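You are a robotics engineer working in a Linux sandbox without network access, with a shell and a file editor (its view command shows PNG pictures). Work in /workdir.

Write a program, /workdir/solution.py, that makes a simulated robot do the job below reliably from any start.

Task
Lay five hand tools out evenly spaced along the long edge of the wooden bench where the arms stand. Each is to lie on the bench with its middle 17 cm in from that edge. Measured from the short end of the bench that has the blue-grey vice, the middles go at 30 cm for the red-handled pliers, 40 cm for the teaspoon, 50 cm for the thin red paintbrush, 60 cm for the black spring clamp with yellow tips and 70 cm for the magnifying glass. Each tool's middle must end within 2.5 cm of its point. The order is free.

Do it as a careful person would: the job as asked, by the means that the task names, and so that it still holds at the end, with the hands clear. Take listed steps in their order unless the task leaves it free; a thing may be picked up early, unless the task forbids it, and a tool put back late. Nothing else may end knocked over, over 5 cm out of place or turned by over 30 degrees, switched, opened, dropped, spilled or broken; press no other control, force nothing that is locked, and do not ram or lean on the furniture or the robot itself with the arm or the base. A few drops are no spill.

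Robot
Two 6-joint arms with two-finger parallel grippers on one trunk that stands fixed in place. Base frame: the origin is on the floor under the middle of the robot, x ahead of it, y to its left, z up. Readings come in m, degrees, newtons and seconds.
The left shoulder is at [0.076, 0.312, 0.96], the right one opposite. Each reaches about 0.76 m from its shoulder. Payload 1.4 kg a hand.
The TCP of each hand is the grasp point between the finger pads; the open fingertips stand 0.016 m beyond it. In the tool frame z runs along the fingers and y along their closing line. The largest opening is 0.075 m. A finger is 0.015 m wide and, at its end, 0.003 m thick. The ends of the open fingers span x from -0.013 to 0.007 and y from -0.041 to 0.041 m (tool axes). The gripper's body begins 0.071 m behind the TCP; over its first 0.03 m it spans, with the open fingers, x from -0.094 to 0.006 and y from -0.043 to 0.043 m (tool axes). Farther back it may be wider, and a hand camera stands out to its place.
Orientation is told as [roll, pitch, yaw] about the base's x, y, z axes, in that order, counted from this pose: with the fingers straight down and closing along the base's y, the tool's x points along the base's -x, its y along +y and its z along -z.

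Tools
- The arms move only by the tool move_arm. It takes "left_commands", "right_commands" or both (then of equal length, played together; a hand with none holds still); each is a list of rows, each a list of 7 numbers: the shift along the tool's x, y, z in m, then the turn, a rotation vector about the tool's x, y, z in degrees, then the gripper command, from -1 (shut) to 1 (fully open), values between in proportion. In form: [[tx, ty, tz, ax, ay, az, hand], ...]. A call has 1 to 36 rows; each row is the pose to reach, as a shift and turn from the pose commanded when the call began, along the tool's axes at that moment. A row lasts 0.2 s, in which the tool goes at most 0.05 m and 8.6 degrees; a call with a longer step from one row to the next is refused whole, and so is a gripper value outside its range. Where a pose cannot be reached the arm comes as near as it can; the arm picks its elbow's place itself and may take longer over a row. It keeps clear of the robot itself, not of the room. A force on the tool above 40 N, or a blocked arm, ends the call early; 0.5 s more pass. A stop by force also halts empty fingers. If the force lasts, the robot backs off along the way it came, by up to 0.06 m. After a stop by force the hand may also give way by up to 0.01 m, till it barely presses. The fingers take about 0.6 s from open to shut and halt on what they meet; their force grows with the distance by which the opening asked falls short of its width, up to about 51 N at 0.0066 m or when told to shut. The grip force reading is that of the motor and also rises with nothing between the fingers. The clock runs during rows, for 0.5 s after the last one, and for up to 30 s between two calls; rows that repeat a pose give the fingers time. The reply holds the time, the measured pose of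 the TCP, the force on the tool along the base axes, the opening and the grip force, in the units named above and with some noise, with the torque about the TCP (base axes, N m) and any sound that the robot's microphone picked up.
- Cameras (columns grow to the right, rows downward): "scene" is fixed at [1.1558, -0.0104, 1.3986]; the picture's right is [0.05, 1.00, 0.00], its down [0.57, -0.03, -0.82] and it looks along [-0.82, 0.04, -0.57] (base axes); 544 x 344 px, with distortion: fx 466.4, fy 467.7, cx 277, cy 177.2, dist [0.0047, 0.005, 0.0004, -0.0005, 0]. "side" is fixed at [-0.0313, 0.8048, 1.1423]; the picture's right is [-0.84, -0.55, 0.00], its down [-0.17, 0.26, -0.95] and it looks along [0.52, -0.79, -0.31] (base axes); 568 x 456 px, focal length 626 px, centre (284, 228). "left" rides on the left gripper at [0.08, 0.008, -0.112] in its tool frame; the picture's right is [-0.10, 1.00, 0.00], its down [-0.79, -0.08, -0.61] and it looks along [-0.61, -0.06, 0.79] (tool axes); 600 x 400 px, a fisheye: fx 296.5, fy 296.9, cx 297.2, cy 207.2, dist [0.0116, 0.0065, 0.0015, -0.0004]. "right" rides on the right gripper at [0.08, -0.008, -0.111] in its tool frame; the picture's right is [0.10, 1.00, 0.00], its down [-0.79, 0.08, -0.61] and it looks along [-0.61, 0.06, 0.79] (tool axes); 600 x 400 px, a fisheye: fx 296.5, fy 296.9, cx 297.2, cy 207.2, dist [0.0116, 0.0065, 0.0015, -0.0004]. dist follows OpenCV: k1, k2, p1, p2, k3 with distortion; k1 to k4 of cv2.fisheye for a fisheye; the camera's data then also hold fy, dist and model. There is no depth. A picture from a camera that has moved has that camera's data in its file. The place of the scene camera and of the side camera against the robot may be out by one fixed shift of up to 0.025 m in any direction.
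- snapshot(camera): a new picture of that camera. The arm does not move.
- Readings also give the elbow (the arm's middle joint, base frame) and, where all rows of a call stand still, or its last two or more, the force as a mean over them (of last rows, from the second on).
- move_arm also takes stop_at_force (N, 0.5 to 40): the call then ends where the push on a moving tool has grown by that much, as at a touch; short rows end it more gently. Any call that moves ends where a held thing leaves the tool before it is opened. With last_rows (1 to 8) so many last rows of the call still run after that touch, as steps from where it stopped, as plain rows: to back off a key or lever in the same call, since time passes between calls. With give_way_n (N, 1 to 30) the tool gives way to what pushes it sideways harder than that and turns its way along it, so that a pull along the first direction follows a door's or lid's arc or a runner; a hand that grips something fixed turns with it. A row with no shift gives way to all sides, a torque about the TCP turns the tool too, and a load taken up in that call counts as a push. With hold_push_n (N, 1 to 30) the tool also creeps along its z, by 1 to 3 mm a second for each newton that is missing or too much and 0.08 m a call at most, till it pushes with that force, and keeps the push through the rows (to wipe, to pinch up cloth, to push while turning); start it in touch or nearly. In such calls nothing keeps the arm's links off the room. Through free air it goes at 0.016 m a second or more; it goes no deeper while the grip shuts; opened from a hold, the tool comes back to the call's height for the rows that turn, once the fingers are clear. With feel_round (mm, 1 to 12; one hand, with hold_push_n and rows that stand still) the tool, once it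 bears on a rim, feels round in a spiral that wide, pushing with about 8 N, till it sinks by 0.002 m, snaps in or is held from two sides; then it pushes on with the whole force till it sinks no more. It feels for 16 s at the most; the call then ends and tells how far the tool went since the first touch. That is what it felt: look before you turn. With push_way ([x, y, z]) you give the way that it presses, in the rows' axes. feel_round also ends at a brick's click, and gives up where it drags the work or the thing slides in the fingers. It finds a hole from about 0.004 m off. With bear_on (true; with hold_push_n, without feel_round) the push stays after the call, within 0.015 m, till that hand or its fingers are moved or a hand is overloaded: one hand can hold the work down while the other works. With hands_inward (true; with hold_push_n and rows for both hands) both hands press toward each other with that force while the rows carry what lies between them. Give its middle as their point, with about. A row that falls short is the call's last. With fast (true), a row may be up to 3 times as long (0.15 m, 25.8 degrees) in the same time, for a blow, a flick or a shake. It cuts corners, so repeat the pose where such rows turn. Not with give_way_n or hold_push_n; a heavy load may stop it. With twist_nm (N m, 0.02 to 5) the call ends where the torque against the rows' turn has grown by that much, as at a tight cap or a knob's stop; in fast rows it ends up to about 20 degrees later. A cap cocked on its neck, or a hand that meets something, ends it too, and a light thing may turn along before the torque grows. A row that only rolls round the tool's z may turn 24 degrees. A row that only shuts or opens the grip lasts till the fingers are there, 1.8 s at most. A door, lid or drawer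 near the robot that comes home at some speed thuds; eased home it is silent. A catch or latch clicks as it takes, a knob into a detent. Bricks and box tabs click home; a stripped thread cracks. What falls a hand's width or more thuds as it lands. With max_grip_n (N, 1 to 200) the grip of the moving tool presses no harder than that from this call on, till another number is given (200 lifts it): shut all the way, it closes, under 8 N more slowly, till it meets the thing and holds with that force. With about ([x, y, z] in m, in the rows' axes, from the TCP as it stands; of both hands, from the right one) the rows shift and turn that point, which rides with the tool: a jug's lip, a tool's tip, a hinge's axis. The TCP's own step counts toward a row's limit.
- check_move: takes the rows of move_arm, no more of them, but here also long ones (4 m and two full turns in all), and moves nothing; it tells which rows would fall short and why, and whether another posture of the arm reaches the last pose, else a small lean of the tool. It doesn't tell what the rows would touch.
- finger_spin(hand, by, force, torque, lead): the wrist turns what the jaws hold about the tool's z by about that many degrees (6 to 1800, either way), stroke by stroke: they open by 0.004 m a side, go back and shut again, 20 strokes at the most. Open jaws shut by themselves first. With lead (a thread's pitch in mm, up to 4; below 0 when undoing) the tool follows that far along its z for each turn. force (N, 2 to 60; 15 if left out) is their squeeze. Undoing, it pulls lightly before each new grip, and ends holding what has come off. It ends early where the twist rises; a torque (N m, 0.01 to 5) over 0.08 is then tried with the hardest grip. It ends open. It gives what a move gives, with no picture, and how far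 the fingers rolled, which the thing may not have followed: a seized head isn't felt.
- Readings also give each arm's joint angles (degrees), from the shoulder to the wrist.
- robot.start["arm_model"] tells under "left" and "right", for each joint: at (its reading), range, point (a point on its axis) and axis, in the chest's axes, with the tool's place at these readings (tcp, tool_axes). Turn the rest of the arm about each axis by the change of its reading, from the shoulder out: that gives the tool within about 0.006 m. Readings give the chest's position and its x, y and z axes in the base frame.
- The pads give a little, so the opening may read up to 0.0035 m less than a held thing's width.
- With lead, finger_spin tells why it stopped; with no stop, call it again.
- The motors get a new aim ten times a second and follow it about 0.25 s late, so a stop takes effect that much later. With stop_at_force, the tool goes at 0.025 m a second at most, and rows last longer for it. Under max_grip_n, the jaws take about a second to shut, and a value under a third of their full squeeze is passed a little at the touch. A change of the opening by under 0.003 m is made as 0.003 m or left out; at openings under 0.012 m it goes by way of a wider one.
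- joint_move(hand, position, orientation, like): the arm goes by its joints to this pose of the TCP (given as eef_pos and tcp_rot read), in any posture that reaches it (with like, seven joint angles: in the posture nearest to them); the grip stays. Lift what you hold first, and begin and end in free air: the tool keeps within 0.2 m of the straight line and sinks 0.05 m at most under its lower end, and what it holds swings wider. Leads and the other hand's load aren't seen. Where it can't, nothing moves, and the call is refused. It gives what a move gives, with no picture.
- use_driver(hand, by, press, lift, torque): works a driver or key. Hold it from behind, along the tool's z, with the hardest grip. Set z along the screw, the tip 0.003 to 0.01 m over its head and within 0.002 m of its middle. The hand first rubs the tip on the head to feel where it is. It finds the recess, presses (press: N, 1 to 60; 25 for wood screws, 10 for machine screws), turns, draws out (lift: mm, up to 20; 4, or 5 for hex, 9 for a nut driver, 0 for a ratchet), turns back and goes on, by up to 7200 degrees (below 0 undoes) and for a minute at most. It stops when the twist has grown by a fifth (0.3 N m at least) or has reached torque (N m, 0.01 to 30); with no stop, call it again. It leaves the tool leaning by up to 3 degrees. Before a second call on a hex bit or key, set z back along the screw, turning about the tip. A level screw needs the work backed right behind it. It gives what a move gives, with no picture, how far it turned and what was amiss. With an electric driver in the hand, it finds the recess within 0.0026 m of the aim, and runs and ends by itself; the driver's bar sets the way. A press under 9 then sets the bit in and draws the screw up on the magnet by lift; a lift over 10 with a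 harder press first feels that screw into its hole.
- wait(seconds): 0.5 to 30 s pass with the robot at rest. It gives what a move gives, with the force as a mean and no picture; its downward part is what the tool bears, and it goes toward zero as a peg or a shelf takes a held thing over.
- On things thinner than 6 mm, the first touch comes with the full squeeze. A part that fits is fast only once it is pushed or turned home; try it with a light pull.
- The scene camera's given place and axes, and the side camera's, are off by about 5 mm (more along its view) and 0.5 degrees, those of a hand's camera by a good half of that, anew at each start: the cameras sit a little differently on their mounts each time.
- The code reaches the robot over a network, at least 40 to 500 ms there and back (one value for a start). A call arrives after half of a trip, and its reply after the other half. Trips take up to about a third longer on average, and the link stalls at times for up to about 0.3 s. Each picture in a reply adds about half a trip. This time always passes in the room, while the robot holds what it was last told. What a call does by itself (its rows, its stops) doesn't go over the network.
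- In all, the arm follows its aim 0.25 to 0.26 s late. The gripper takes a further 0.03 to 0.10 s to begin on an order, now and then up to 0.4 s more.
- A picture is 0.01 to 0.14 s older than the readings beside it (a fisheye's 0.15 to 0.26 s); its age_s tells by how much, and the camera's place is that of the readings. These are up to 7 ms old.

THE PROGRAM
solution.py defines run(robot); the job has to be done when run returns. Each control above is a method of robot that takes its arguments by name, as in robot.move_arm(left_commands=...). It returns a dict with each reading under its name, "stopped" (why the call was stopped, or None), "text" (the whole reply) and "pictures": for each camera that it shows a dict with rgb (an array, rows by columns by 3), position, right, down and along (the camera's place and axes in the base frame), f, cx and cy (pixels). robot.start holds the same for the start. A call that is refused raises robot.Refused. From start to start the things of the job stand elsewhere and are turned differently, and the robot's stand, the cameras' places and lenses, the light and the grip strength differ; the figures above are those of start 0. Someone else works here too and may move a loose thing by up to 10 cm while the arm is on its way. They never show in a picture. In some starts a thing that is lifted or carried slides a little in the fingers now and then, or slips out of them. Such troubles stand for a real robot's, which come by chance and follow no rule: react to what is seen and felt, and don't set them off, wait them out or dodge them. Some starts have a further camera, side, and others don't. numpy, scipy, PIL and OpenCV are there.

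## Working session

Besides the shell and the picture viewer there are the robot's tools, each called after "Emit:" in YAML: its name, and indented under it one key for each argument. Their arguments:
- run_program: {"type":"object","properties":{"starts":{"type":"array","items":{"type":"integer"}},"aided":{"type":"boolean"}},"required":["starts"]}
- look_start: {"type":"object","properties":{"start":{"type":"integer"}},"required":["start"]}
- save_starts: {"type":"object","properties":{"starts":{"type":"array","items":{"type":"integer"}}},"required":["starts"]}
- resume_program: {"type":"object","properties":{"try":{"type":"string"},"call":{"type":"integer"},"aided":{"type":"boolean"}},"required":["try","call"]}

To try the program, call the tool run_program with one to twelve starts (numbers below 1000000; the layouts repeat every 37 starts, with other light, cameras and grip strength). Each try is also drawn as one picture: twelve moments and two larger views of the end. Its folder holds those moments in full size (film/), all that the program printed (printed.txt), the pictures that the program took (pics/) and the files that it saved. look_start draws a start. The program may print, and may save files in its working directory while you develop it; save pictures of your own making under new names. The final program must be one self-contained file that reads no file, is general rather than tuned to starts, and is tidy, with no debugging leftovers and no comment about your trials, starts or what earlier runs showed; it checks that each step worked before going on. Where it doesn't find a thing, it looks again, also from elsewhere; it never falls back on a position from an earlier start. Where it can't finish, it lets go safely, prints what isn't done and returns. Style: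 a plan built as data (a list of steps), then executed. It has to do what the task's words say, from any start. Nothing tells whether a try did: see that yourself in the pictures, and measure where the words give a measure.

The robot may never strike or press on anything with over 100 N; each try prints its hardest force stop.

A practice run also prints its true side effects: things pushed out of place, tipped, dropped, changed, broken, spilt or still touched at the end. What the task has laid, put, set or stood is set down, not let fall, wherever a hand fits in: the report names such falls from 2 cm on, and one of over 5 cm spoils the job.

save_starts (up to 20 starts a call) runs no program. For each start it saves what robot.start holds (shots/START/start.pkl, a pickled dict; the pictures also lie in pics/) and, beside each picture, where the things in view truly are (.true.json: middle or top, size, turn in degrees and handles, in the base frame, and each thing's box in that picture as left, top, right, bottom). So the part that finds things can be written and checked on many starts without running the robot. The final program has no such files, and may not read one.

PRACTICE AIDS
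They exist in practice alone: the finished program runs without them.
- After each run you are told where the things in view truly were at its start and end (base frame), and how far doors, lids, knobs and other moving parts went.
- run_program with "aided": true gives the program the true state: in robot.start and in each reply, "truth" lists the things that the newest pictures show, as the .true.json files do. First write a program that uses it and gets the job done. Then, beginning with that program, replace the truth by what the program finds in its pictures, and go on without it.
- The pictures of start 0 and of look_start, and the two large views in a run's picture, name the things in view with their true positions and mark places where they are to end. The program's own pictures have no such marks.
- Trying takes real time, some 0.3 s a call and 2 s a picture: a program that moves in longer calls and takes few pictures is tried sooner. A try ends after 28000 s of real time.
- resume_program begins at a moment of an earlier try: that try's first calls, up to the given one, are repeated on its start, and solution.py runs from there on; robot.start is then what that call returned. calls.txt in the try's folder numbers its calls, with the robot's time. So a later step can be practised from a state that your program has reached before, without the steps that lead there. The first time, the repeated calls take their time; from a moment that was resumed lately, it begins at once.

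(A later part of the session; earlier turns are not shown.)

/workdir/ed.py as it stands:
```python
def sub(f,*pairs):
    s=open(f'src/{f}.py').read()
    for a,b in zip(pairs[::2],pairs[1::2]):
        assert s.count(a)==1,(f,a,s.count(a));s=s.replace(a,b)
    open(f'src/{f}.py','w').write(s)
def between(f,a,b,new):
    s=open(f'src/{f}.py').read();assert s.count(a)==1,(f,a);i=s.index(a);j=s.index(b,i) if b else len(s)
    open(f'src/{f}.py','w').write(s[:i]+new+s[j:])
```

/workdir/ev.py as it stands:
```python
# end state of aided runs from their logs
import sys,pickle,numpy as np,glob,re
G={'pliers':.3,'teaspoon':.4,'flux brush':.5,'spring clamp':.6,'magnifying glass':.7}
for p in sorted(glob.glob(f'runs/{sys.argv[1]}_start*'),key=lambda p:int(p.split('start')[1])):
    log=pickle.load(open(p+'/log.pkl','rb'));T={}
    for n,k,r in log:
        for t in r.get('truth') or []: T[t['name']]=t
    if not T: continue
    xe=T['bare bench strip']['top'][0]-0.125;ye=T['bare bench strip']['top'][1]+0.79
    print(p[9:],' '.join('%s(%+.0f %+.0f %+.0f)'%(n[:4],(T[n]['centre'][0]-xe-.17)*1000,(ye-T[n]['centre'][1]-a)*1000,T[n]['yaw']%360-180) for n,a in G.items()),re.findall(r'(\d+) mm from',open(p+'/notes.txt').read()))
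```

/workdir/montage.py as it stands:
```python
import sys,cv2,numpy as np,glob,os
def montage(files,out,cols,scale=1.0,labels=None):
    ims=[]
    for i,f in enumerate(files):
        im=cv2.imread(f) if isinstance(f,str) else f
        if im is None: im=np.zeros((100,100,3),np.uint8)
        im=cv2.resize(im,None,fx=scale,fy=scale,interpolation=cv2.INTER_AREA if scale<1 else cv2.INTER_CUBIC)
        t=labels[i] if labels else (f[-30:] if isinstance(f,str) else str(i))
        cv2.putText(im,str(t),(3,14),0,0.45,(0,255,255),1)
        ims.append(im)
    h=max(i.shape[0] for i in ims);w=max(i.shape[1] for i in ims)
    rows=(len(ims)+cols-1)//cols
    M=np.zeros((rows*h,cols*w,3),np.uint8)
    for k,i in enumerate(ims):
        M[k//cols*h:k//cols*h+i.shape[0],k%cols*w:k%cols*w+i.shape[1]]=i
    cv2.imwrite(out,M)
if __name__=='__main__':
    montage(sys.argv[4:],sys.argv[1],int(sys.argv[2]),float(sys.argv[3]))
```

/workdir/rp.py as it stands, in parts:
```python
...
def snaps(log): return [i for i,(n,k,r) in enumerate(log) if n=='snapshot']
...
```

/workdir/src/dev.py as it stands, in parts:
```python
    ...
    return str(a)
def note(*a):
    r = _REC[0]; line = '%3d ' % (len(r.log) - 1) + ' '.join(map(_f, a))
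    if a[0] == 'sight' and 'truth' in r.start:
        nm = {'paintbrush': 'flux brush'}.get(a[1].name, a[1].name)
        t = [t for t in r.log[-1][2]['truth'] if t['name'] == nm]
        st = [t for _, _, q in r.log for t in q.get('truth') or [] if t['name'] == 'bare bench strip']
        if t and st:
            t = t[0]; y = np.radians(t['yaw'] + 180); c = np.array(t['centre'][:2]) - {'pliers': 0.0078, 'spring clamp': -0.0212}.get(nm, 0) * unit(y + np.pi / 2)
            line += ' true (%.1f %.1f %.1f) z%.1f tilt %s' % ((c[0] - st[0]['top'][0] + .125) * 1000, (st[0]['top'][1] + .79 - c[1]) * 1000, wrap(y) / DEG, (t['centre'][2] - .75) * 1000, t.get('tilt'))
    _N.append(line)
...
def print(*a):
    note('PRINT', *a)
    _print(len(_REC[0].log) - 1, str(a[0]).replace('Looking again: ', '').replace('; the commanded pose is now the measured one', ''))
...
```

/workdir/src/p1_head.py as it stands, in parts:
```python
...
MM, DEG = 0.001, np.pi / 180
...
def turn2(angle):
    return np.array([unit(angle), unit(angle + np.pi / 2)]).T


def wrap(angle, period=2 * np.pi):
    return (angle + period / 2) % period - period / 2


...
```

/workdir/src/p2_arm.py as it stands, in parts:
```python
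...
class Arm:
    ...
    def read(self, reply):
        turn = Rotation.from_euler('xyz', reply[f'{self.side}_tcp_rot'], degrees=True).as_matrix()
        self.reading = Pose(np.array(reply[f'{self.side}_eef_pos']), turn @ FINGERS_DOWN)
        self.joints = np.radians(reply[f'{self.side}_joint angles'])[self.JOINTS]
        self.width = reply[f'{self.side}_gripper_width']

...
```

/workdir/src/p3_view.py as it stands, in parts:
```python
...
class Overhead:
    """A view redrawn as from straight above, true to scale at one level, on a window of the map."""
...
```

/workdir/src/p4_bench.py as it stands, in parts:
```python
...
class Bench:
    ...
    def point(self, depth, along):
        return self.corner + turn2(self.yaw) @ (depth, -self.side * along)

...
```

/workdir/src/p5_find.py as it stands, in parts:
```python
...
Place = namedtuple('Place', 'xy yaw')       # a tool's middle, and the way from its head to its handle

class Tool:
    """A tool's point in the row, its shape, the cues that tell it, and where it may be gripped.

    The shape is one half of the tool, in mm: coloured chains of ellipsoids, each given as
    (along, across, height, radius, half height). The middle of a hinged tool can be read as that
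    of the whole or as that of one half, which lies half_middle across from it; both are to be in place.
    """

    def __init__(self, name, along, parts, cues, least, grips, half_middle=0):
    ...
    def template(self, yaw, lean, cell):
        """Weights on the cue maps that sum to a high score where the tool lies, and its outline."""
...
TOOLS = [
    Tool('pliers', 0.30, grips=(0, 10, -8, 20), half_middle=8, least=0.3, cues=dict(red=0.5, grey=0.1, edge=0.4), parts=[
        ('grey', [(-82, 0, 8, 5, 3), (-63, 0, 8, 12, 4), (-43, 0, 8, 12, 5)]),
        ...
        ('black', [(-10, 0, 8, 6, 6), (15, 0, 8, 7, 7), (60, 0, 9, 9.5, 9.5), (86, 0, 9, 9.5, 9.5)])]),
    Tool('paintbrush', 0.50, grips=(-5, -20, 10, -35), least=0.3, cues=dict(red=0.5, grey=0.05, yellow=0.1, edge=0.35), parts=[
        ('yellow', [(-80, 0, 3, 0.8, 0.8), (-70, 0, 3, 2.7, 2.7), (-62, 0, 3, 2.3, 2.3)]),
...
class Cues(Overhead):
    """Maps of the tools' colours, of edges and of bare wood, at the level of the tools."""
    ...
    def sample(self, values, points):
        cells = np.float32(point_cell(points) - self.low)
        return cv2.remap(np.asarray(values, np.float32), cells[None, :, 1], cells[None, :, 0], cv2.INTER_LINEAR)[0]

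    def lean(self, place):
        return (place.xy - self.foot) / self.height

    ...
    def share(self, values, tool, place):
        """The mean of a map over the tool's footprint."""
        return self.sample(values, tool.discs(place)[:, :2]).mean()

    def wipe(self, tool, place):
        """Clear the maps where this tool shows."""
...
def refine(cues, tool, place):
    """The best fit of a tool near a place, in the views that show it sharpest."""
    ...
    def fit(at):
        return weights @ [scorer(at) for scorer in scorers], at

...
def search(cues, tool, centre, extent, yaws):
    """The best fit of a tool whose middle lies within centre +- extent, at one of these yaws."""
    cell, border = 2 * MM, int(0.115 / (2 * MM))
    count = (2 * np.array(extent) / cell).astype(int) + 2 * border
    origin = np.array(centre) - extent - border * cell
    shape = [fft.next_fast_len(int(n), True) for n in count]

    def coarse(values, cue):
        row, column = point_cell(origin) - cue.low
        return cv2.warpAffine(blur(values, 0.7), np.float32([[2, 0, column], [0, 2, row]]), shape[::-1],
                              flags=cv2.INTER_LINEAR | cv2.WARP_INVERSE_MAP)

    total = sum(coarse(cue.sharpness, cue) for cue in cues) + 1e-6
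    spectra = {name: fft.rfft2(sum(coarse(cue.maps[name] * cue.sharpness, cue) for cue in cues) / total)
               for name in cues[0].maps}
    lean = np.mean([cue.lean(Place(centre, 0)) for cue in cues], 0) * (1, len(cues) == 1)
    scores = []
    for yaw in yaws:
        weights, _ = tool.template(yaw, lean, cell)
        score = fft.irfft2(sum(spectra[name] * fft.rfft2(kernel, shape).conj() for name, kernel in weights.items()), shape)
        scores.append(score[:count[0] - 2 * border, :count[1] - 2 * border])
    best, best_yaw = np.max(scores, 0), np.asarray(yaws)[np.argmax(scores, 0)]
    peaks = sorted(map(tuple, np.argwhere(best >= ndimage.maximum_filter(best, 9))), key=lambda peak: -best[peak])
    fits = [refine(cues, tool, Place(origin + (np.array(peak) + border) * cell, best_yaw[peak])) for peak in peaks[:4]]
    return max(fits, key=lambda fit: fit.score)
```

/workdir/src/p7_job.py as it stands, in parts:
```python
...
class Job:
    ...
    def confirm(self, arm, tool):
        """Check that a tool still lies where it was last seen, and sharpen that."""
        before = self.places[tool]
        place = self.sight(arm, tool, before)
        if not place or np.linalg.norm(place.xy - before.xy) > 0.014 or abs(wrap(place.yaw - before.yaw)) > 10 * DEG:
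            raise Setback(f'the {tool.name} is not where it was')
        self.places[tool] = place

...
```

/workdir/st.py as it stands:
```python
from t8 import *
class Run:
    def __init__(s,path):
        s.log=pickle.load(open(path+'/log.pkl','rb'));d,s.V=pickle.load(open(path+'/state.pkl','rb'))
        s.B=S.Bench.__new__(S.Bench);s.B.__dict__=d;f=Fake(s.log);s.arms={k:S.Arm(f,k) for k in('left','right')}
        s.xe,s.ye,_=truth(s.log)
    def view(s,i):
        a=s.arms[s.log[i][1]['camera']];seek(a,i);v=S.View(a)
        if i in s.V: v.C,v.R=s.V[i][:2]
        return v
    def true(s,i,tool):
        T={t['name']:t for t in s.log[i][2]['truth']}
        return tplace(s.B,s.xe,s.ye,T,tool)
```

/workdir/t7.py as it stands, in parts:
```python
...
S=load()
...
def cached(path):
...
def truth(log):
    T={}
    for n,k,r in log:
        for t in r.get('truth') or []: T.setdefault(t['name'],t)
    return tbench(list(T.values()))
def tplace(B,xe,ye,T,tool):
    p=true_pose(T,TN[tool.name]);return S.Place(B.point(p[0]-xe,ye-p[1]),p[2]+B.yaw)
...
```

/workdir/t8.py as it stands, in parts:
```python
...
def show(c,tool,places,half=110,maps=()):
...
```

```bash
cd /workdir && python ev.py 007; for s in 2 5; do echo; grep -v -e ' width ' -e ' touch ' -e survey runs/007_start$s/notes.txt | cut -c1-240; done
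```

```text
start2 plie(-1 +0 +0) teas(+1 +3 +0) flux(-5 +2 -1) spri(-2 +13 -1) magn(-8 +4 +2) ['7', '12', '8', '6', '1']
start3 plie(-6 -2 +0) teas(-0 +3 -1) flux(-6 +3 +0) spri(-2 +13 +0) magn(-11 +2 +1) ['8', '11', '11', '6', '2']

 26 edge [0.3 0.3 0.3 0.3 0.3 0.3 0.3 0.3] 16
 26 plan plie l a0 t28 o75 ->(170.0 304.0 0.0) c1.0 | teas l a5 t28 o36 ->(170.0 400.0 0.0) c1.0 | pain l a-5 t28 o37 ->(170.0 500.0 0.0) c1.0 | spri r a-32 t28 o75 ->(170.0 589.5 0.0) c1.0 | magn r a5 t28 o44 ->(165.0 700.0 0.0) c1.2
 28 sight pliers s0.72 v1.00 (164.6 370.1 -19.8) (165.2 370.1 -20.6) true (167.3 373.3 -20.0) z8.0 tilt 1
 30 sight pliers s0.77 v0.93 (166.5 370.8 -19.8) (164.6 370.1 -19.8) true (167.3 373.3 -20.0) z8.0 tilt 1
 59 sight pliers s0.75 v0.96 (168.0 306.0 0.0) (170.0 304.0 0.0) true (169.0 307.8 0.0) z8.0 tilt 1
 62 sight teaspo s0.62 v1.00 (181.9 479.9 15.2) (180.5 480.3 15.2) true (180.0 484.0 15.0) z7.0 tilt 0
 64 sight teaspo s0.59 v1.00 (181.9 479.9 15.2) (181.9 479.9 15.2) true (180.0 484.0 15.0) z7.0 tilt 0
 76 PRINT Looking again: the left arm was stopped: stopped in row 4 (left hand): the held thing left the tool; the commanded pose is now the measured one.
101 plan teas l a5 t28 o36 ->(170.0 400.0 0.0) c1.0 | pain l a-5 t28 o37 ->(170.0 500.0 0.0) c1.0 | spri r a-32 t28 o75 ->(170.0 589.5 0.0) c1.0 | magn r a5 t28 o44 ->(165.0 700.0 0.0) c1.2
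104 sight teaspo s0.62 v1.00 (183.9 472.0 23.6) (183.4 472.0 23.8) true (183.0 476.0 23.0) z7.0 tilt 5
108 sight teaspo s0.60 v1.00 (184.4 471.8 23.6) (183.9 472.0 23.6) true (183.0 476.0 23.0) z7.0 tilt 5
136 sight teaspo s0.61 v1.00 (172.0 400.7 -0.2) (170.0 400.0 0.0) true (171.0 403.0 0.0) z7.0 tilt 5
139 sight paintb s0.64 v1.00 (181.4 573.9 -20.1) (177.7 572.5 -20.1) true (179.0 576.0 -20.0) z3.0 tilt 1
141 sight paintb s0.65 v0.96 (181.4 573.9 -20.1) (181.4 573.9 -20.1) true (179.0 576.0 -20.0) z3.0 tilt 1
168 sight paintb s0.73 v1.00 (165.0 499.9 -1.0) (170.0 500.0 0.0) true (165.0 502.0 -1.0) z3.0 tilt 9
172 sight spring s0.55 v1.00 (114.7 722.9 14.9) (112.6 724.4 14.9) true (112.5 728.5 15.0) z13.0 tilt 1
174 sight spring s0.22 v0.82 (67.2 753.3 33.3) (114.7 722.9 14.9) true (133.7 650.3 46.0) z13.0 tilt 1
174 PRINT Looking again: the spring clamp is not where it was.
196 plan spri r a-32 t28 o75 ->(170.0 589.5 0.0) c1.0 | magn r a5 t28 o44 ->(165.0 700.0 0.0) c1.2
198 sight spring s0.54 v1.00 (134.2 645.0 45.7) (134.5 646.6 45.7) true (133.7 650.3 46.0) z13.0 tilt 1
200 sight spring s0.48 v1.00 (134.2 645.0 45.7) (134.2 645.0 45.7) true (133.7 650.3 46.0) z13.0 tilt 1
227 sight spring s0.48 v1.00 (170.0 587.3 -1.2) (170.0 589.5 0.0) true (168.4 591.8 -1.0) z13.0 tilt 1
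230 sight magnif s0.58 v0.88 (123.8 961.0 34.9) (123.6 960.8 35.1) true (124.0 969.0 35.0) z9.0 tilt 0
232 sight magnif s0.60 v0.73 (124.4 960.2 35.1) (123.8 961.0 34.9) true (124.0 969.0 35.0) z9.0 tilt 0
245 PRINT Looking again: the right arm was stopped: stopped in row 9 (right hand): the held thing left the tool; the commanded pose is now the measured one.
268 plan magn r a5 t28 o44 ->(165.0 700.0 0.0) c1.2
270 sight magnif s0.55 v1.00 (128.0 829.0 24.8) (127.7 829.5 25.0) true (128.0 836.0 25.0) z9.0 tilt 0
272 sight magnif s0.60 v0.73 (128.4 828.6 25.0) (128.0 829.0 24.8) true (128.0 836.0 25.0) z9.0 tilt 0
299 sight magnif s0.50 v0.81 (162.0 698.3 0.7) (165.0 700.0 0.0) true (162.0 704.0 2.0) z9.0 tilt 0
320 PRINT Done: all five tools lie in the row.
7 mm from 12 mm from 8 mm from 6 mm from 1 mm from cpu 119 s

 26 edge [0.3 0.3 0.3 0.3 0.3 0.3 0.3 0.3] 16
 26 plan plie l a0 t28 o75 ->(170.0 304.0 0.0) c1.0 | teas l a5 t28 o36 ->(170.0 400.0 0.0) c1.0 | pain r a-5 t28 o37 ->(170.0 500.0 0.0) c1.0 | spri r a-32 t28 o75 ->(170.0 589.5 0.0) c1.0 | magn r a5 t28 o44 ->(165.0 700.0 0.0) c1.3
 28 sight pliers s0.72 v1.00 (161.6 354.6 -20.2) (163.1 354.9 -20.4) true (165.3 357.3 -20.0) z8.0 tilt 1
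 30 sight pliers s0.75 v0.95 (164.9 355.3 -20.0) (161.6 354.6 -20.2) true (165.3 357.3 -20.0) z8.0 tilt 1
 57 sight pliers s0.70 v1.00 (168.0 306.2 -0.2) (170.0 304.0 0.0) true (169.0 306.8 0.0) z8.0 tilt 1
 60 sight teaspo s0.62 v1.00 (181.3 454.3 14.8) (180.7 454.2 14.6) true (180.0 457.0 15.0) z7.0 tilt 0
 62 sight teaspo s0.61 v1.00 (181.3 454.3 14.8) (181.3 454.3 14.8) true (180.0 457.0 15.0) z7.0 tilt 0
 73 PRINT Looking again: the left arm was stopped: stopped in row 4 (left hand): the held thing left the tool; the commanded pose is now the measured one.
 96 plan pain r a-5 t28 o37 ->(170.0 500.0 0.0) c1.0 | spri r a-32 t28 o75 ->(170.0 589.5 0.0) c1.0 | teas l a5 t28 o36 ->(170.0 400.0 0.0) c1.0 | magn r a5 t28 o44 ->(165.0 700.0 0.0) c1.2
 99 sight paintb s0.62 v1.00 (99.6 585.9 -20.2) (99.0 586.0 -20.0) true (100.0 589.0 -20.0) z3.0 tilt 1
101 sight paintb s0.67 v0.93 (99.6 585.9 -20.2) (99.6 585.9 -20.2) true (100.0 589.0 -20.0) z3.0 tilt 1
128 sight paintb s0.74 v1.00 (171.0 501.5 0.0) (170.0 500.0 0.0) true (169.0 504.0 0.0) z3.0 tilt 9
130 sight spring s0.51 v1.00 (148.0 669.9 14.9) (148.2 671.0 15.1) true (146.5 673.5 15.0) z13.0 tilt 1
132 sight spring s0.47 v1.00 (147.9 669.3 14.9) (148.0 669.9 14.9) true (146.5 673.5 15.0) z13.0 tilt 1
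159 sight spring s0.47 v1.00 (171.0 586.8 0.2) (170.0 589.5 0.0) true (170.0 590.8 0.0) z13.0 tilt 1
162 sight teaspo s0.60 v1.00 (149.4 449.2 12.9) (149.9 449.0 12.9) true (150.0 452.0 15.0) z7.0 tilt 18
164 sight teaspo s0.62 v1.00 (150.8 448.4 13.4) (149.4 449.2 12.9) true (150.0 452.0 15.0) z7.0 tilt 18
190 sight teaspo s0.59 v1.00 (166.0 399.2 0.2) (170.0 400.0 0.0) true (168.0 401.0 3.0) z7.0 tilt 18
193 sight magnif s0.60 v0.84 (131.8 861.4 34.8) (130.8 861.8 35.0) true (131.0 868.0 35.0) z9.0 tilt 0
196 sight magnif s0.61 v0.73 (132.1 860.9 35.0) (131.8 861.4 34.8) true (131.0 868.0 35.0) z9.0 tilt 0
222 sight magnif s0.50 v0.80 (163.0 700.2 -0.2) (165.0 700.0 0.0) true (163.0 705.0 1.0) z9.0 tilt 0
243 plan pain l a-5 t40 o37 ->(170.0 500.0 -180.0) c1.1
246 sight paintb s0.58 v1.00 (208.0 501.5 -179.8) (207.5 501.5 179.7) true (169.0 504.0 0.0) z3.0 tilt 9
248 sight paintb s0.53 v0.95 (207.5 501.5 -179.8) (208.0 501.5 -179.8) true (169.0 504.0 0.0) z3.0 tilt 9
276 sight paintb s0.57 v1.00 (173.5 503.4 -180.0) (170.0 500.0 -180.0) true (134.0 504.0 0.0) z3.0 tilt 9
297 plan pain l a-5 t28 o37 ->(170.0 500.0 0.0) c1.1
299 sight paintb s0.74 v1.00 (136.0 502.1 -0.3) (133.5 502.1 -0.3) true (134.0 504.0 0.0) z3.0 tilt 9
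301 sight paintb s0.75 v0.96 (136.5 502.1 -0.3) (136.0 502.1 -0.3) true (134.0 504.0 0.0) z3.0 tilt 9
327 sight paintb s0.73 v1.00 (170.5 500.5 -0.5) (170.0 500.0 0.0) true (169.0 502.0 0.0) z3.0 tilt 9
348 PRINT Done: all five tools lie in the row.
7 mm from 12 mm from 7 mm from 2 mm from 2 mm from cpu 117 sTraceback (most recent call last):
  File "/workdir/ev.py", line 5, in <module>
    log=pickle.load(open(p+'/log.pkl','rb'));T={}
                    ~~~~^^^^^^^^^^^^^^^^^^^
FileNotFoundError: [Errno 2] No such file or directory: 'runs/007_start4/log.pkl'
```

```bash
cd /workdir && sed -i "s/^    log=pickle.load(open(p+'\/log.pkl','rb'));T={}/    if not __import__('os').path.exists(p+'\/log.pkl'): continue\n&/" ev.py && grep survey runs/007_start5/notes.txt | grep paint; cat > e1.py <<'E'
from ed import *
between('p5_find',"    scores = []\n",None,'''    peaks = []
    for yaw in yaws:
        weights, _ = tool.template(yaw, lean, cell)
        score = fft.irfft2(sum(spectra[name] * fft.rfft2(kernel, shape).conj() for name, kernel in weights.items()), shape)
        score = np.float32(score[:count[0] - 2 * border, :count[1] - 2 * border])
        summits = np.argwhere(score >= cv2.dilate(score, np.ones((9, 9))))
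        peaks += [(score[tuple(at)], Place(origin + (at + border) * cell, yaw))
                  for at in summits[np.argsort(-score[tuple(summits.T)])[:3]]]
    places, fits = [place for _, place in sorted(peaks, key=lambda peak: -peak[0])], []
    while places and len(fits) < 5:
        fits.append(refine(cues, tool, places[0]))
        places = [place for place in places if not alike(place, places[0], 0.02, 20 * DEG)]
    note('fits', fits)
    return max(fits, key=lambda fit: fit.score)


''')
sub('p5_find',"class Tool:",'''def alike(place, other, distance, angle):
    return np.linalg.norm(place.xy - other.xy) < distance and abs(wrap(place.yaw - other.yaw)) < angle


class Tool:''')
sub('p7_job',"if not place or np.linalg.norm(place.xy - before.xy) > 0.014 or abs(wrap(place.yaw - before.yaw)) > 10 * DEG:","if not place or not alike(place, before, 0.014, 10 * DEG):")
sub('dev',"def note(*a):\n","def note(*a):\n    if a[0] == 'fits': return\n")
E
python e1.py; cat > t17.py <<'E'
# replay all surveys of runs: best fit and runners-up
from st import *
import glob
F=[]
S.note=lambda *a:F.append(a[1]) if a[0]=='fits' else None
only=os.environ.get('T')
for p in sys.argv[1:]:
    R=Run('runs/'+p);L=open(f'runs/{p}/notes.txt').read().splitlines()
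    for i in sorted({int(l.split()[0]) for l in L if ' survey ' in l}):
        idx=[k for k in snaps(R.log) if k<=i][-8:]
        V=[R.view(k) for k in idx]
        if idx[0] not in R.V: continue
        cues=[S.Cues(v,R.B) for v in V];txt=''
        T={t['name']:t for n,k,r in R.log[:i+1] for t in r.get('truth') or []}
        for tool in S.TOOLS:
            f=S.search(cues,tool,(R.B.point(.16,.5)[0],0),(.17,.7),np.arange(0,360,6)*S.DEG)
            for c in cues:c.wipe(tool,f.place)
            tp=tplace(R.B,R.xe,R.ye,T,tool);oth=[g for g in F[-1] if not S.alike(g.place,f.place,.02,.35)];g=max(oth,key=lambda g:g.score)
            e=err(f.place,tp)
            txt+=' | %s %.2f/%.2f%s%s'%(tool.name[:4],f.score,g.score,'f' if abs(S.wrap(g.place.yaw-f.place.yaw))>2.8 else ' ',' BAD %s'%e if np.hypot(*e[:2])>10 else '')
        print(p,i,txt,flush=True)
E
python t17.py 007_start5 007_start2 007_start3 007_start9 006_start0 006_start8 006_start14
```

```text
 26 survey paintb s0.59 v1.00 (99.0 585.8 -20.4)
 96 survey paintb s0.63 v1.00 (99.0 586.0 -20.0)
243 survey paintb s0.61 v0.77 (207.5 501.5 179.7)
297 survey paintb s0.70 v0.98 (133.5 502.1 -0.3)
348 survey paintb s0.70 v1.00 (168.5 500.3 -0.3)
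007_start5 96  | plie 0.64/0.51f | spri 0.49/0.29f | magn 0.47/0.32  | pain 0.63/0.50f | teas 0.50/0.36f
007_start5 243  | plie 0.58/0.44f | spri 0.44/0.26f | magn 0.53/0.35f | pain 0.60/0.56f | teas 0.48/0.28f
007_start5 297  | plie 0.63/0.41f | spri 0.47/0.26f | magn 0.51/0.33f | pain 0.70/0.59f | teas 0.52/0.34 
007_start5 348  | plie 0.63/0.48f | spri 0.50/0.29f | magn 0.50/0.31f | pain 0.70/0.57f | teas 0.50/0.31f
007_start2 101  | plie 0.67/0.48f | spri 0.51/0.29f | magn 0.43/0.26  | pain 0.64/0.59f | teas 0.50/0.32f
007_start2 196  | plie 0.64/0.42f | spri 0.48/0.31f | magn 0.47/0.33  | pain 0.65/0.63f | teas 0.54/0.32 
007_start2 268  | plie 0.63/0.41f | spri 0.48/0.26f | magn 0.52/0.34  | pain 0.68/0.56f | teas 0.59/0.29f
007_start2 320  | plie 0.68/0.48f | spri 0.47/0.29f | magn 0.51/0.32  | pain 0.67/0.58f | teas 0.56/0.31f
007_start3 206  | plie 0.67/0.42f | spri 0.51/0.28f | magn 0.46/0.28  | pain 0.65/0.59f | teas 0.50/0.28f
007_start9 208  | plie 0.67/0.49f | spri 0.45/0.30f | magn 0.49/0.30  | pain 0.68/0.58f | teas 0.47/0.25f
006_start0 67  | plie 0.66/0.41f | spri 0.45/0.27f | magn 0.52/0.27  | pain 0.73/0.47f | teas 0.50/0.33f
006_start0 108  | plie 0.64/0.43f | spri 0.42/0.27f | magn 0.49/0.29  | pain 0.70/0.49f | teas 0.48/0.29f
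006_start0 150  | plie 0.65/0.44f | spri 0.39/0.22  | magn 0.53/0.29  | pain 0.72/0.50f | teas 0.48/0.32f
006_start0 350  | plie 0.66/0.44f | spri 0.44/0.29f | magn 0.51/0.32  | pain 0.67/0.56f | teas 0.52/0.28f
006_start8 218  | plie 0.65/0.51f | spri 0.50/0.29f | magn 0.47/0.29  | pain 0.69/0.56f | teas 0.52/0.28f
006_start14 214  | plie 0.66/0.49f | spri 0.50/0.26f | magn 0.47/0.30  | pain 0.71/0.58f | teas 0.55/0.31f
006_start14 268  | plie 0.61/0.44f | spri 0.43/0.26f | magn 0.49/0.31f | pain 0.62/0.62f | teas 0.53/0.33 
```

```bash
cd /workdir && cat t8.py | head -30; cat > t18.py <<'E'
from st import *
tool=[t for t in S.TOOLS if t.name=='paintbrush'][0];ims=[]
for p,i in (('007_start5',243),('007_start2',196),('007_start2',101),('006_start14',268),('007_start3',206),('006_start0',67)):
    R=Run('runs/'+p);idx=[k for k in snaps(R.log) if k<=i][-8:];V=[R.view(k) for k in idx]
    T={t['name']:t for n,k,r in R.log[:i+1] for t in r.get('truth') or []};tp=tplace(R.B,R.xe,R.ye,T,tool)
    C=sorted([(S.Cues(v,R.B),v) for v in V],key=lambda c:-c[0].share(c[0].sharpness,tool,tp))[:2]
    row=[]
    for c,v in C:
        o=S.Overhead(v,S.TOOL_LEVEL,R.B)
        g=np.moveaxis(np.mgrid[-110:140,-20:20],0,-1)*.001;pts=(tp.xy+g@S.turn2(tp.yaw).T).reshape(-1,2)
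        row.append(np.dstack([c.sample(o.rgb[...,k],pts).reshape(250,40) for k in(2,1,0)]))
        row.append(np.dstack([c.sample(c.maps[k],pts).reshape(250,40)*255 for k in('grey','yellow','red')]))
        row.append(np.dstack([c.sample(c.maps['glint'],pts).reshape(250,40)*255]*3))
    ims.append(np.hstack(row).clip(0,255).astype(np.uint8))
montage(ims,'v/a.png',3,2.0)
E
python t18.py
```

```text
from t7 import *
def show(c,tool,places,half=110,maps=()):
    ce=(S.point_cell(places[0].xy)-c.low).astype(int)
    M=np.float32([[1,0,half-ce[1]],[0,1,half-ce[0]]])*1.5;n=(int(half*3),)*2
    im=(255*(c.rgb/255)**0.6).astype(np.uint8)[...,::-1].copy();im=cv2.warpAffine(im,M,n,flags=cv2.INTER_CUBIC);raw=im.copy()
    for p,col in zip(places,[(0,255,0),(0,0,255)]):
        b=sum(tool.draw(p.yaw,c.lean(p),0.001/1.5).values());k=len(b)//2
        cs,_=cv2.findContours((b>0.5).astype(np.uint8),cv2.RETR_LIST,cv2.CHAIN_APPROX_NONE)
        o=((S.point_cell(p.xy)-c.low-ce+half)*1.5-k).round().astype(int);cv2.drawContours(im,cs,-1,col,1,offset=(int(o[1]),int(o[0])))
    out=[raw,im]
    for m in maps:
        v=np.hypot(c.maps['cos'],c.maps['sin']) if m=='edge' else c.maps[m]
        out.append(cv2.cvtColor(cv2.warpAffine((v*255).astype(np.uint8),M,n),cv2.COLOR_GRAY2BGR))
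    return out
if __name__=='__main__':
  ims=[]
  for s in (1,4,8):
    log,arms,V,B=cached(f'runs/004_start{s}');xe,ye,T=truth(log)
    cues=[S.Cues(v,B) for v in V];tool=S.TOOLS[2];tp=tplace(B,xe,ye,T,tool)
    f=S.refine(cues,tool,tp);c=max(cues,key=lambda c:c.share(c.sharpness,tool,tp))
    ims+=show(c,tool,[tp,f.place],maps=('black','edge'))
  montage(ims,'v/a.png',4)
```

View /workdir/v/a.png

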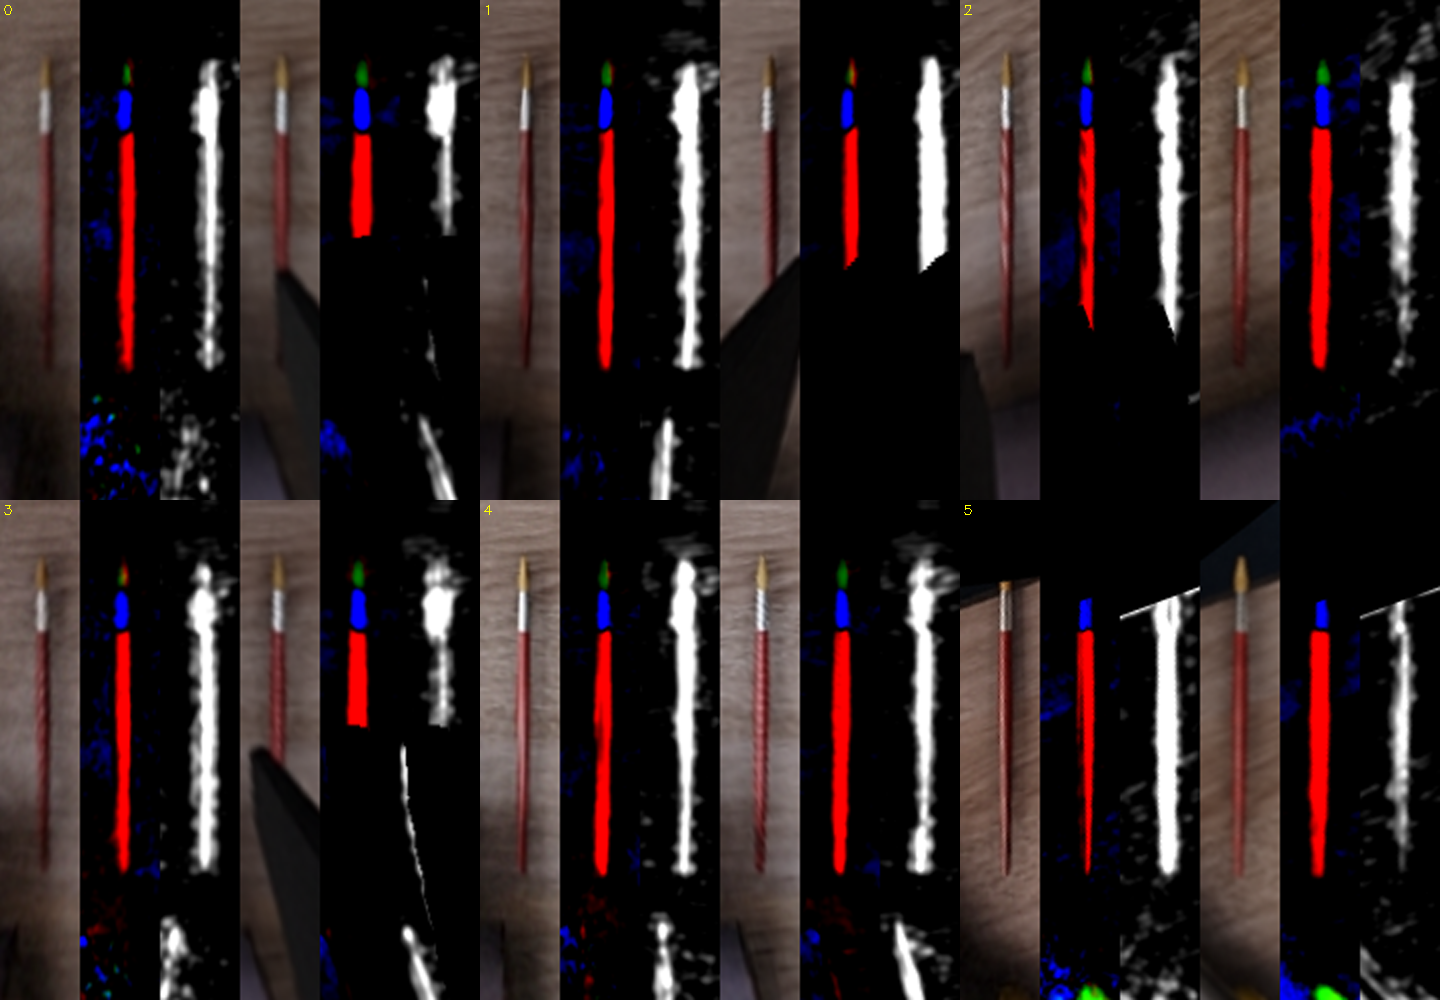

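```bash
cd /workdir && cat > e1.py <<'E'
from ed import *
sub('p5_find',"least=0.3, cues=dict(red=0.5, grey=0.05, yellow=0.1, edge=0.35)","least=0.4, cues=dict(red=0.4, grey=0.25, yellow=0.1, edge=0.3)",
"cues=dict(red=0.5, grey=0.1, edge=0.4)","cues=dict(red=0.45, grey=0.2, edge=0.35)")
E
python e1.py; python t17.py 007_start5 007_start2 007_start3 007_start9 006_start0 006_start8 006_start14; rm -f runs/004_start*/ba.pkl; python t7.py 0 1 2 3 4 5 6 7 8 9 14 16
```

```text
007_start5 96  | plie 0.64/0.43f | spri 0.49/0.29f | magn 0.47/0.32  | pain 0.66/0.40f | teas 0.50/0.36f
007_start5 243  | plie 0.60/0.39f | spri 0.44/0.26f | magn 0.53/0.35f | pain 0.64/0.46f | teas 0.48/0.28f
007_start5 297  | plie 0.64/0.37f | spri 0.47/0.26f | magn 0.51/0.33f | pain 0.72/0.48f | teas 0.52/0.34 
007_start5 348  | plie 0.63/0.44f | spri 0.50/0.29f | magn 0.50/0.31f | pain 0.72/0.47f | teas 0.50/0.31f
007_start2 101  | plie 0.67/0.44f | spri 0.51/0.29f | magn 0.43/0.26  | pain 0.67/0.46f | teas 0.50/0.31f
007_start2 196  | plie 0.66/0.38f | spri 0.48/0.31f | magn 0.47/0.33  | pain 0.68/0.50f | teas 0.54/0.32 
007_start2 268  | plie 0.64/0.38f | spri 0.48/0.26f | magn 0.52/0.34  | pain 0.71/0.45f | teas 0.59/0.29f
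007_start2 320  | plie 0.68/0.44f | spri 0.47/0.29f | magn 0.51/0.32  | pain 0.68/0.47f | teas 0.56/0.31f
007_start3 206  | plie 0.68/0.37f | spri 0.51/0.28f | magn 0.46/0.28  | pain 0.67/0.48f | teas 0.50/0.28f
007_start9 208  | plie 0.67/0.44f | spri 0.45/0.30f | magn 0.49/0.30  | pain 0.68/0.47f | teas 0.47/0.25f
006_start0 67  | plie 0.66/0.37f | spri 0.45/0.27f | magn 0.52/0.27  | pain 0.69/0.38f | teas 0.50/0.33f
006_start0 108  | plie 0.65/0.38f | spri 0.42/0.27f | magn 0.49/0.29  | pain 0.69/0.40f | teas 0.48/0.29f
006_start0 150  | plie 0.66/0.39f | spri 0.39/0.22  | magn 0.53/0.29  | pain 0.72/0.41f | teas 0.48/0.32f
006_start0 350  | plie 0.66/0.44f | spri 0.44/0.29f | magn 0.51/0.32  | pain 0.71/0.46f | teas 0.52/0.28f
006_start8 218  | plie 0.65/0.45f | spri 0.50/0.29f | magn 0.47/0.29  | pain 0.72/0.45f | teas 0.52/0.28f
006_start14 214  | plie 0.67/0.43f | spri 0.50/0.26f | magn 0.47/0.30  | pain 0.73/0.47f | teas 0.55/0.31f
006_start14 268  | plie 0.64/0.36f | spri 0.43/0.26f | magn 0.49/0.31f | pain 0.65/0.50f | teas 0.53/0.33 
0  | plie 0.65/0.20 [-1.8  1.4 -0.2] | spri 0.40/0.14 [3.2 0.3 0.3] | magn 0.53/0.20 [ 2.2  3.2 -0.2] | pain 0.71/0.28 [-3.1  1.8  0.0] | teas 0.53/0.26 [ 1.8  1.8 -0.2] 14s
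1  | plie 0.71/0.16 [-2.2  2.1 -0.4] | spri 0.42/0.11 [ 2.6  2.1 -0.1] | magn 0.35/0.18 [ 3.1  5.7 -0.7] | pain 0.60/0.20 [-2.8  2.4  0.1] | teas 0.52/0.27 [ 1.0  2.4 -0.1] 14s
2  | plie 0.68/0.15 [-3.7  2.6 -0.8] | spri 0.50/0.14 [ 1.2  4.2 -0.1] | magn 0.45/0.26 [4.9 7.3 0.3] | pain 0.67/0.23 [-2.1  3.2 -0.1] | teas 0.57/0.28 [ 1.9  3.9 -0.1] 13s
3  | plie 0.71/0.14 [-2.2  0.5 -0.4] | spri 0.49/0.09 [1.4 1.5 0.8] | magn 0.43/0.20 [2.6 4.2 0.3] | pain 0.60/0.30 [-2.0  1.2  0.1] | teas 0.51/0.22 [1.2 2.2 0.1] 13s
4  | plie 0.67/0.12 [-0.4 -0.9 -0.5] | spri 0.48/0.11 [ 0.7 -1.1  0.3] | magn 0.37/0.16 [ 0.9  0.3 -0.1] | pain 0.60/0.20 [ 0.1 -1.6  0.4] | teas 0.49/0.24 [ 0.2 -0.5  0.5] 14s
5  | plie 0.65/0.17 [-2.5  1.2 -0.6] | spri 0.45/0.10 [ 2.3  2.1 -0.1] | magn 0.48/0.26 [3.8 5.6 0.1] | pain 0.62/0.23 [-2.2  2.4 -0.1] | teas 0.51/0.23 [ 1.7  2.3 -0.1] 14s
6  | plie 0.67/0.16 [-2.1  0.3 -0.8] | spri 0.48/0.13 [ 2.0  2.7 -0.3] | magn 0.57/0.23 [ 3.0  2.3 -1.3] | pain 0.62/0.27 [-2.7  2.3 -0.1] | teas 0.56/0.28 [ 1.9  1.8 -1.0] 14s
7  | plie 0.70/0.15 [-2.3  1.0 -0.5] | spri 0.51/0.09 [1.5 2.0 0.1] | magn 0.45/0.30 [2.5 4.9 0.0] | pain 0.65/0.24 [-2.0  2.0 -0.2] | teas 0.53/0.25 [ 2.1  1.7 -0.6] 15s
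8  | plie 0.77/0.15 [-2.8  2.5 -0.4] | spri 0.45/0.10 [2.2 1.6 0.3] | magn 0.40/0.24 [ 3.5  5.1 -0.3] | pain 0.58/0.26 [-1.6  2.2  0.3] | teas 0.53/0.27 [3.4 2.3 0.3] 15s
9  | plie 0.68/0.13 [-1.3  0.2 -0.7] | spri 0.50/0.14 [1.0 0.8 0.0] | magn 0.44/0.24 [ 2.3  2.8 -0.3] | pain 0.64/0.26 [-1.1 -0.1 -0.0] | teas 0.53/0.26 [ 0.9  1.1 -0.7] 15s
14  | plie 0.73/0.17 [-2.1  1.1 -0.7] | spri 0.43/0.11 [ 1.1 -0.3 -0.2] | magn 0.44/0.25 [1.4 2.9 0.5] | pain 0.65/0.24 [-0.1  0.6  0.5] | teas 0.57/0.25 [0.9 0.9 0.1] 15s
16  | plie 0.70/0.16 [-0.9  0.4 -0.5] | spri 0.52/0.09 [ 1.1 -1.5  0.5] | magn 0.39/0.21 [0.0 1.3 0.2] | pain 0.68/0.22 [-0.0 -0.2 -0.2] | teas 0.52/0.23 [ 1.4 -0.5 -0.4] 14s
```

```bash
cd /workdir && cat > t19.py <<'E'
from st import *
tool=[t for t in S.TOOLS if t.name==sys.argv[1]][0];ims=[]
for s in sys.argv[2:]:
    log,arms,V,B=cached(s if '/' in s else f'runs/004_start{s}');xe,ye,T=truth(log);tp=tplace(B,xe,ye,T,tool)
    C=sorted([(S.Cues(v,B),v) for v in V],key=lambda c:-c[0].share(c[0].sharpness,tool,tp))
    f=S.refine([c for c,v in C],tool,tp);c,v=C[0];c.rgb=S.Overhead(v,S.TOOL_LEVEL,B).rgb
    c.maps={k:np.float32(m) for k,m in c.maps.items()}
    ims+=show(c,tool,[f.place],maps=('black','grey','edge'))[1:]
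    w,body=tool.template(f.place.yaw,c.lean(f.place),.001);cells=np.argwhere(np.ones_like(body))
    print(s,'%.2f'%f.score,{k:round(float(c.sample(c.maps[k],f.place.xy+(cells[::3]-len(body)//2)*.001)@w[k].ravel()[::3]*3),2) for k in w})
montage(ims,'v/a.png',4)
E
python t19.py 'magnifying glass' 1 4 16 6
```

```text
1 0.36 {'grey': 0.07, 'black': 0.15, 'cos': 0.07, 'sin': 0.09}
4 0.37 {'grey': 0.08, 'black': 0.16, 'cos': 0.08, 'sin': 0.1}
16 0.39 {'grey': 0.08, 'black': 0.12, 'cos': 0.08, 'sin': 0.11}
6 0.58 {'grey': 0.24, 'black': 0.12, 'cos': 0.07, 'sin': 0.12}
```

View /workdir/v/a.png

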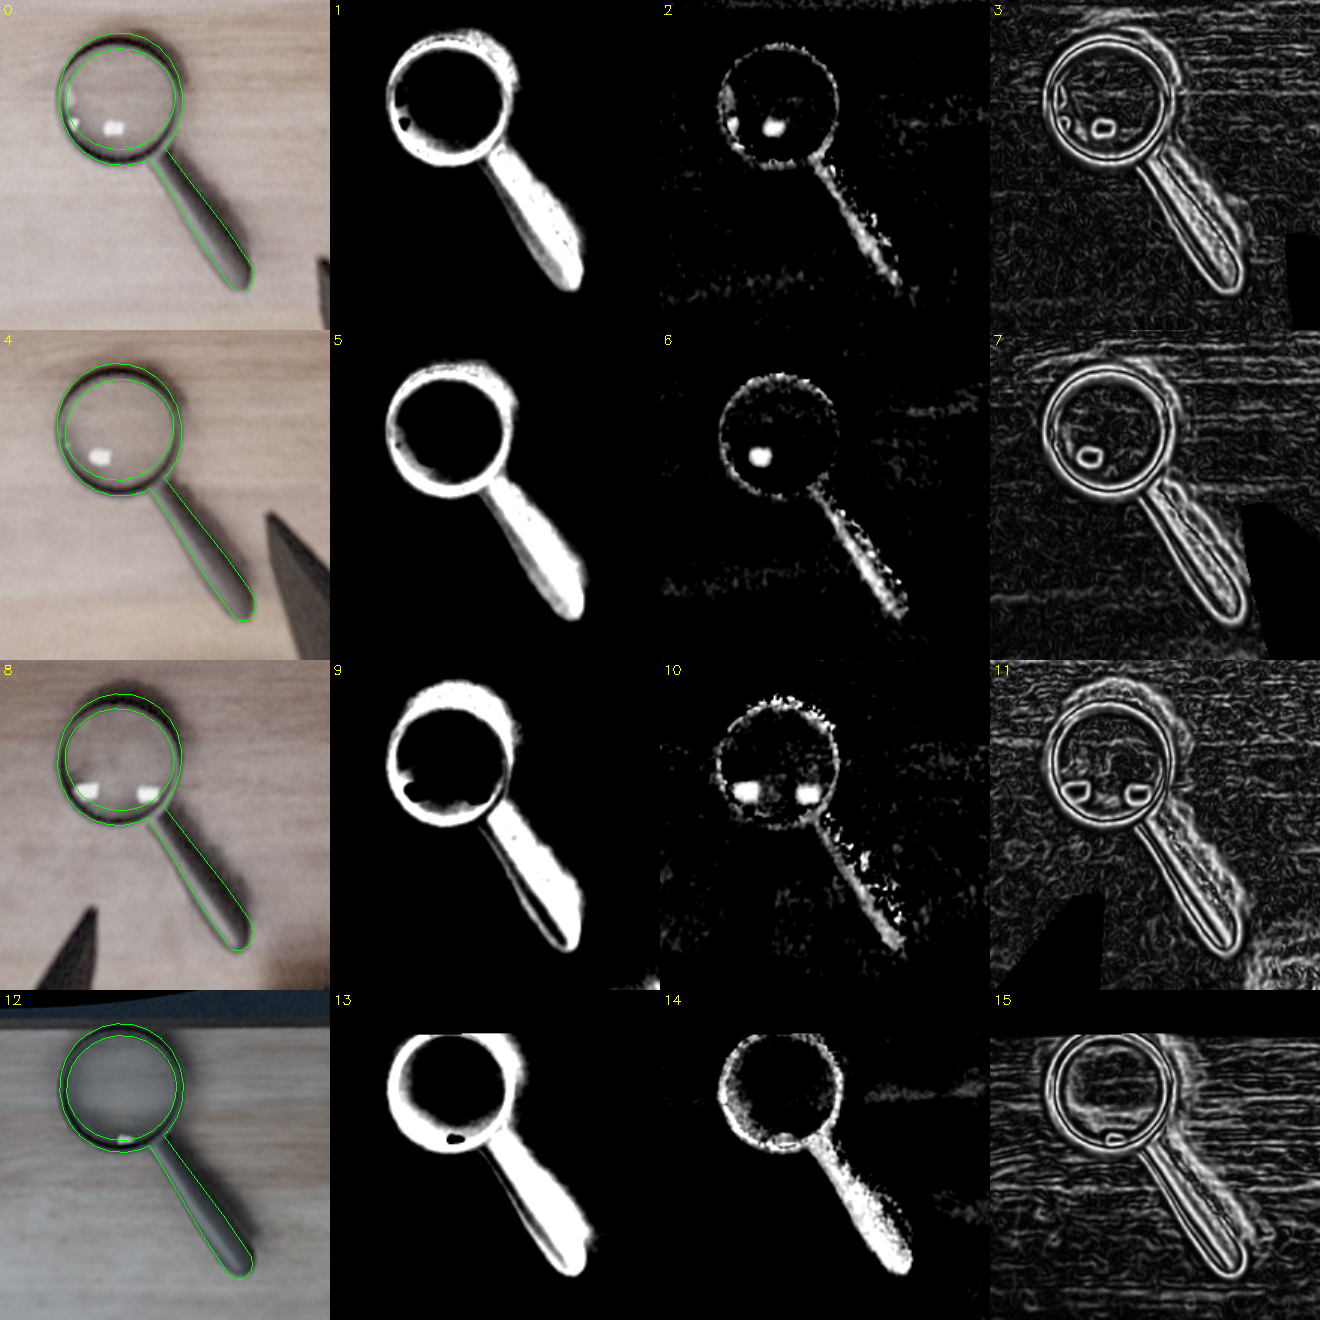

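Emit:
save_starts:
  starts: [37,38,39,40,41,42,43,44,45,46,47,48,49,50,51,52,53,54,55,56]

```text
shots/37: start.pkl, pics/000_scene.true.json, pics/000_right.true.json, pics/000_left.true.json, pics/000_side.true.json
shots/38: start.pkl, pics/000_scene.true.json, pics/000_right.true.json, pics/000_left.true.json, pics/000_side.true.json
shots/39: start.pkl, pics/000_scene.true.json, pics/000_right.true.json, pics/000_left.true.json, pics/000_side.true.json
shots/40: start.pkl, pics/000_scene.true.json, pics/000_right.true.json, pics/000_left.true.json, pics/000_side.true.json
shots/41: start.pkl, pics/000_scene.true.json, pics/000_right.true.json, pics/000_left.true.json, pics/000_side.true.json
shots/42: start.pkl, pics/000_scene.true.json, pics/000_right.true.json, pics/000_left.true.json, pics/000_side.true.json
shots/43: start.pkl, pics/000_scene.true.json, pics/000_right.true.json, pics/000_left.true.json, pics/000_side.true.json
shots/44: start.pkl, pics/000_scene.true.json, pics/000_right.true.json, pics/000_left.true.json, pics/000_side.true.json
shots/45: start.pkl, pics/000_scene.true.json, pics/000_right.true.json, pics/000_left.true.json, pics/000_side.true.json
shots/46: start.pkl, pics/000_scene.true.json, pics/000_right.true.json, pics/000_left.true.json, pics/000_side.true.json
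shots/47: start.pkl, pics/000_scene.true.json, pics/000_right.true.json, pics/000_left.true.json, pics/000_side.true.json
shots/48: start.pkl, pics/000_scene.true.json, pics/000_right.true.json, pics/000_left.true.json, pics/000_side.true.json
shots/49: start.pkl, pics/000_scene.true.json, pics/000_right.true.json, pics/000_left.true.json, pics/000_side.true.json
shots/50: start.pkl, pics/000_scene.true.json, pics/000_right.true.json, pics/000_left.true.json, pics/000_side.true.json
shots/51: start.pkl, pics/000_scene.true.json, pics/000_right.true.json, pics/000_left.true.json, pics/000_side.true.json
shots/52: start.pkl, pics/000_scene.true.json, pics/000_right.true.json, pics/000_left.true.json, pics/000_side.true.json
shots/53: start.pkl, pics/000_scene.true.json, pics/000_right.true.json, pics/000_left.true.json, pics/000_side.true.json
shots/54: start.pkl, pics/000_scene.true.json, pics/000_right.true.json, pics/000_left.true.json, pics/000_side.true.json
shots/55: start.pkl, pics/000_scene.true.json, pics/000_right.true.json, pics/000_left.true.json, pics/000_side.true.json
shots/56: start.pkl, pics/000_scene.true.json, pics/000_right.true.json, pics/000_left.true.json, pics/000_side.true.json
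```

Emit:
save_starts:
  starts: [74,75,76,77,78,79,80,81,82,83,84,85,86,87,88,89,90,91,92,93]

```text
shots/74: start.pkl, pics/000_scene.true.json, pics/000_right.true.json, pics/000_left.true.json, pics/000_side.true.json
shots/75: start.pkl, pics/000_scene.true.json, pics/000_right.true.json, pics/000_left.true.json, pics/000_side.true.json
shots/76: start.pkl, pics/000_scene.true.json, pics/000_right.true.json, pics/000_left.true.json, pics/000_side.true.json
shots/77: start.pkl, pics/000_scene.true.json, pics/000_right.true.json, pics/000_left.true.json, pics/000_side.true.json
shots/78: start.pkl, pics/000_scene.true.json, pics/000_right.true.json, pics/000_left.true.json, pics/000_side.true.json
shots/79: start.pkl, pics/000_scene.true.json, pics/000_right.true.json, pics/000_left.true.json, pics/000_side.true.json
shots/80: start.pkl, pics/000_scene.true.json, pics/000_right.true.json, pics/000_left.true.json, pics/000_side.true.json
shots/81: start.pkl, pics/000_scene.true.json, pics/000_right.true.json, pics/000_left.true.json, pics/000_side.true.json
shots/82: start.pkl, pics/000_scene.true.json, pics/000_right.true.json, pics/000_left.true.json, pics/000_side.true.json
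shots/83: start.pkl, pics/000_scene.true.json, pics/000_right.true.json, pics/000_left.true.json, pics/000_side.true.json
shots/84: start.pkl, pics/000_scene.true.json, pics/000_right.true.json, pics/000_left.true.json, pics/000_side.true.json
shots/85: start.pkl, pics/000_scene.true.json, pics/000_right.true.json, pics/000_left.true.json, pics/000_side.true.json
shots/86: start.pkl, pics/000_scene.true.json, pics/000_right.true.json, pics/000_left.true.json, pics/000_side.true.json
shots/87: start.pkl, pics/000_scene.true.json, pics/000_right.true.json, pics/000_left.true.json, pics/000_side.true.json
shots/88: start.pkl, pics/000_scene.true.json, pics/000_right.true.json, pics/000_left.true.json, pics/000_side.true.json
shots/89: start.pkl, pics/000_scene.true.json, pics/000_right.true.json, pics/000_left.true.json, pics/000_side.true.json
shots/90: start.pkl, pics/000_scene.true.json, pics/000_right.true.json, pics/000_left.true.json, pics/000_side.true.json
shots/91: start.pkl, pics/000_scene.true.json, pics/000_right.true.json, pics/000_left.true.json, pics/000_side.true.json
shots/92: start.pkl, pics/000_scene.true.json, pics/000_right.true.json, pics/000_left.true.json, pics/000_side.true.json
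shots/93: start.pkl, pics/000_scene.true.json, pics/000_right.true.json, pics/000_left.true.json, pics/000_side.true.json
```

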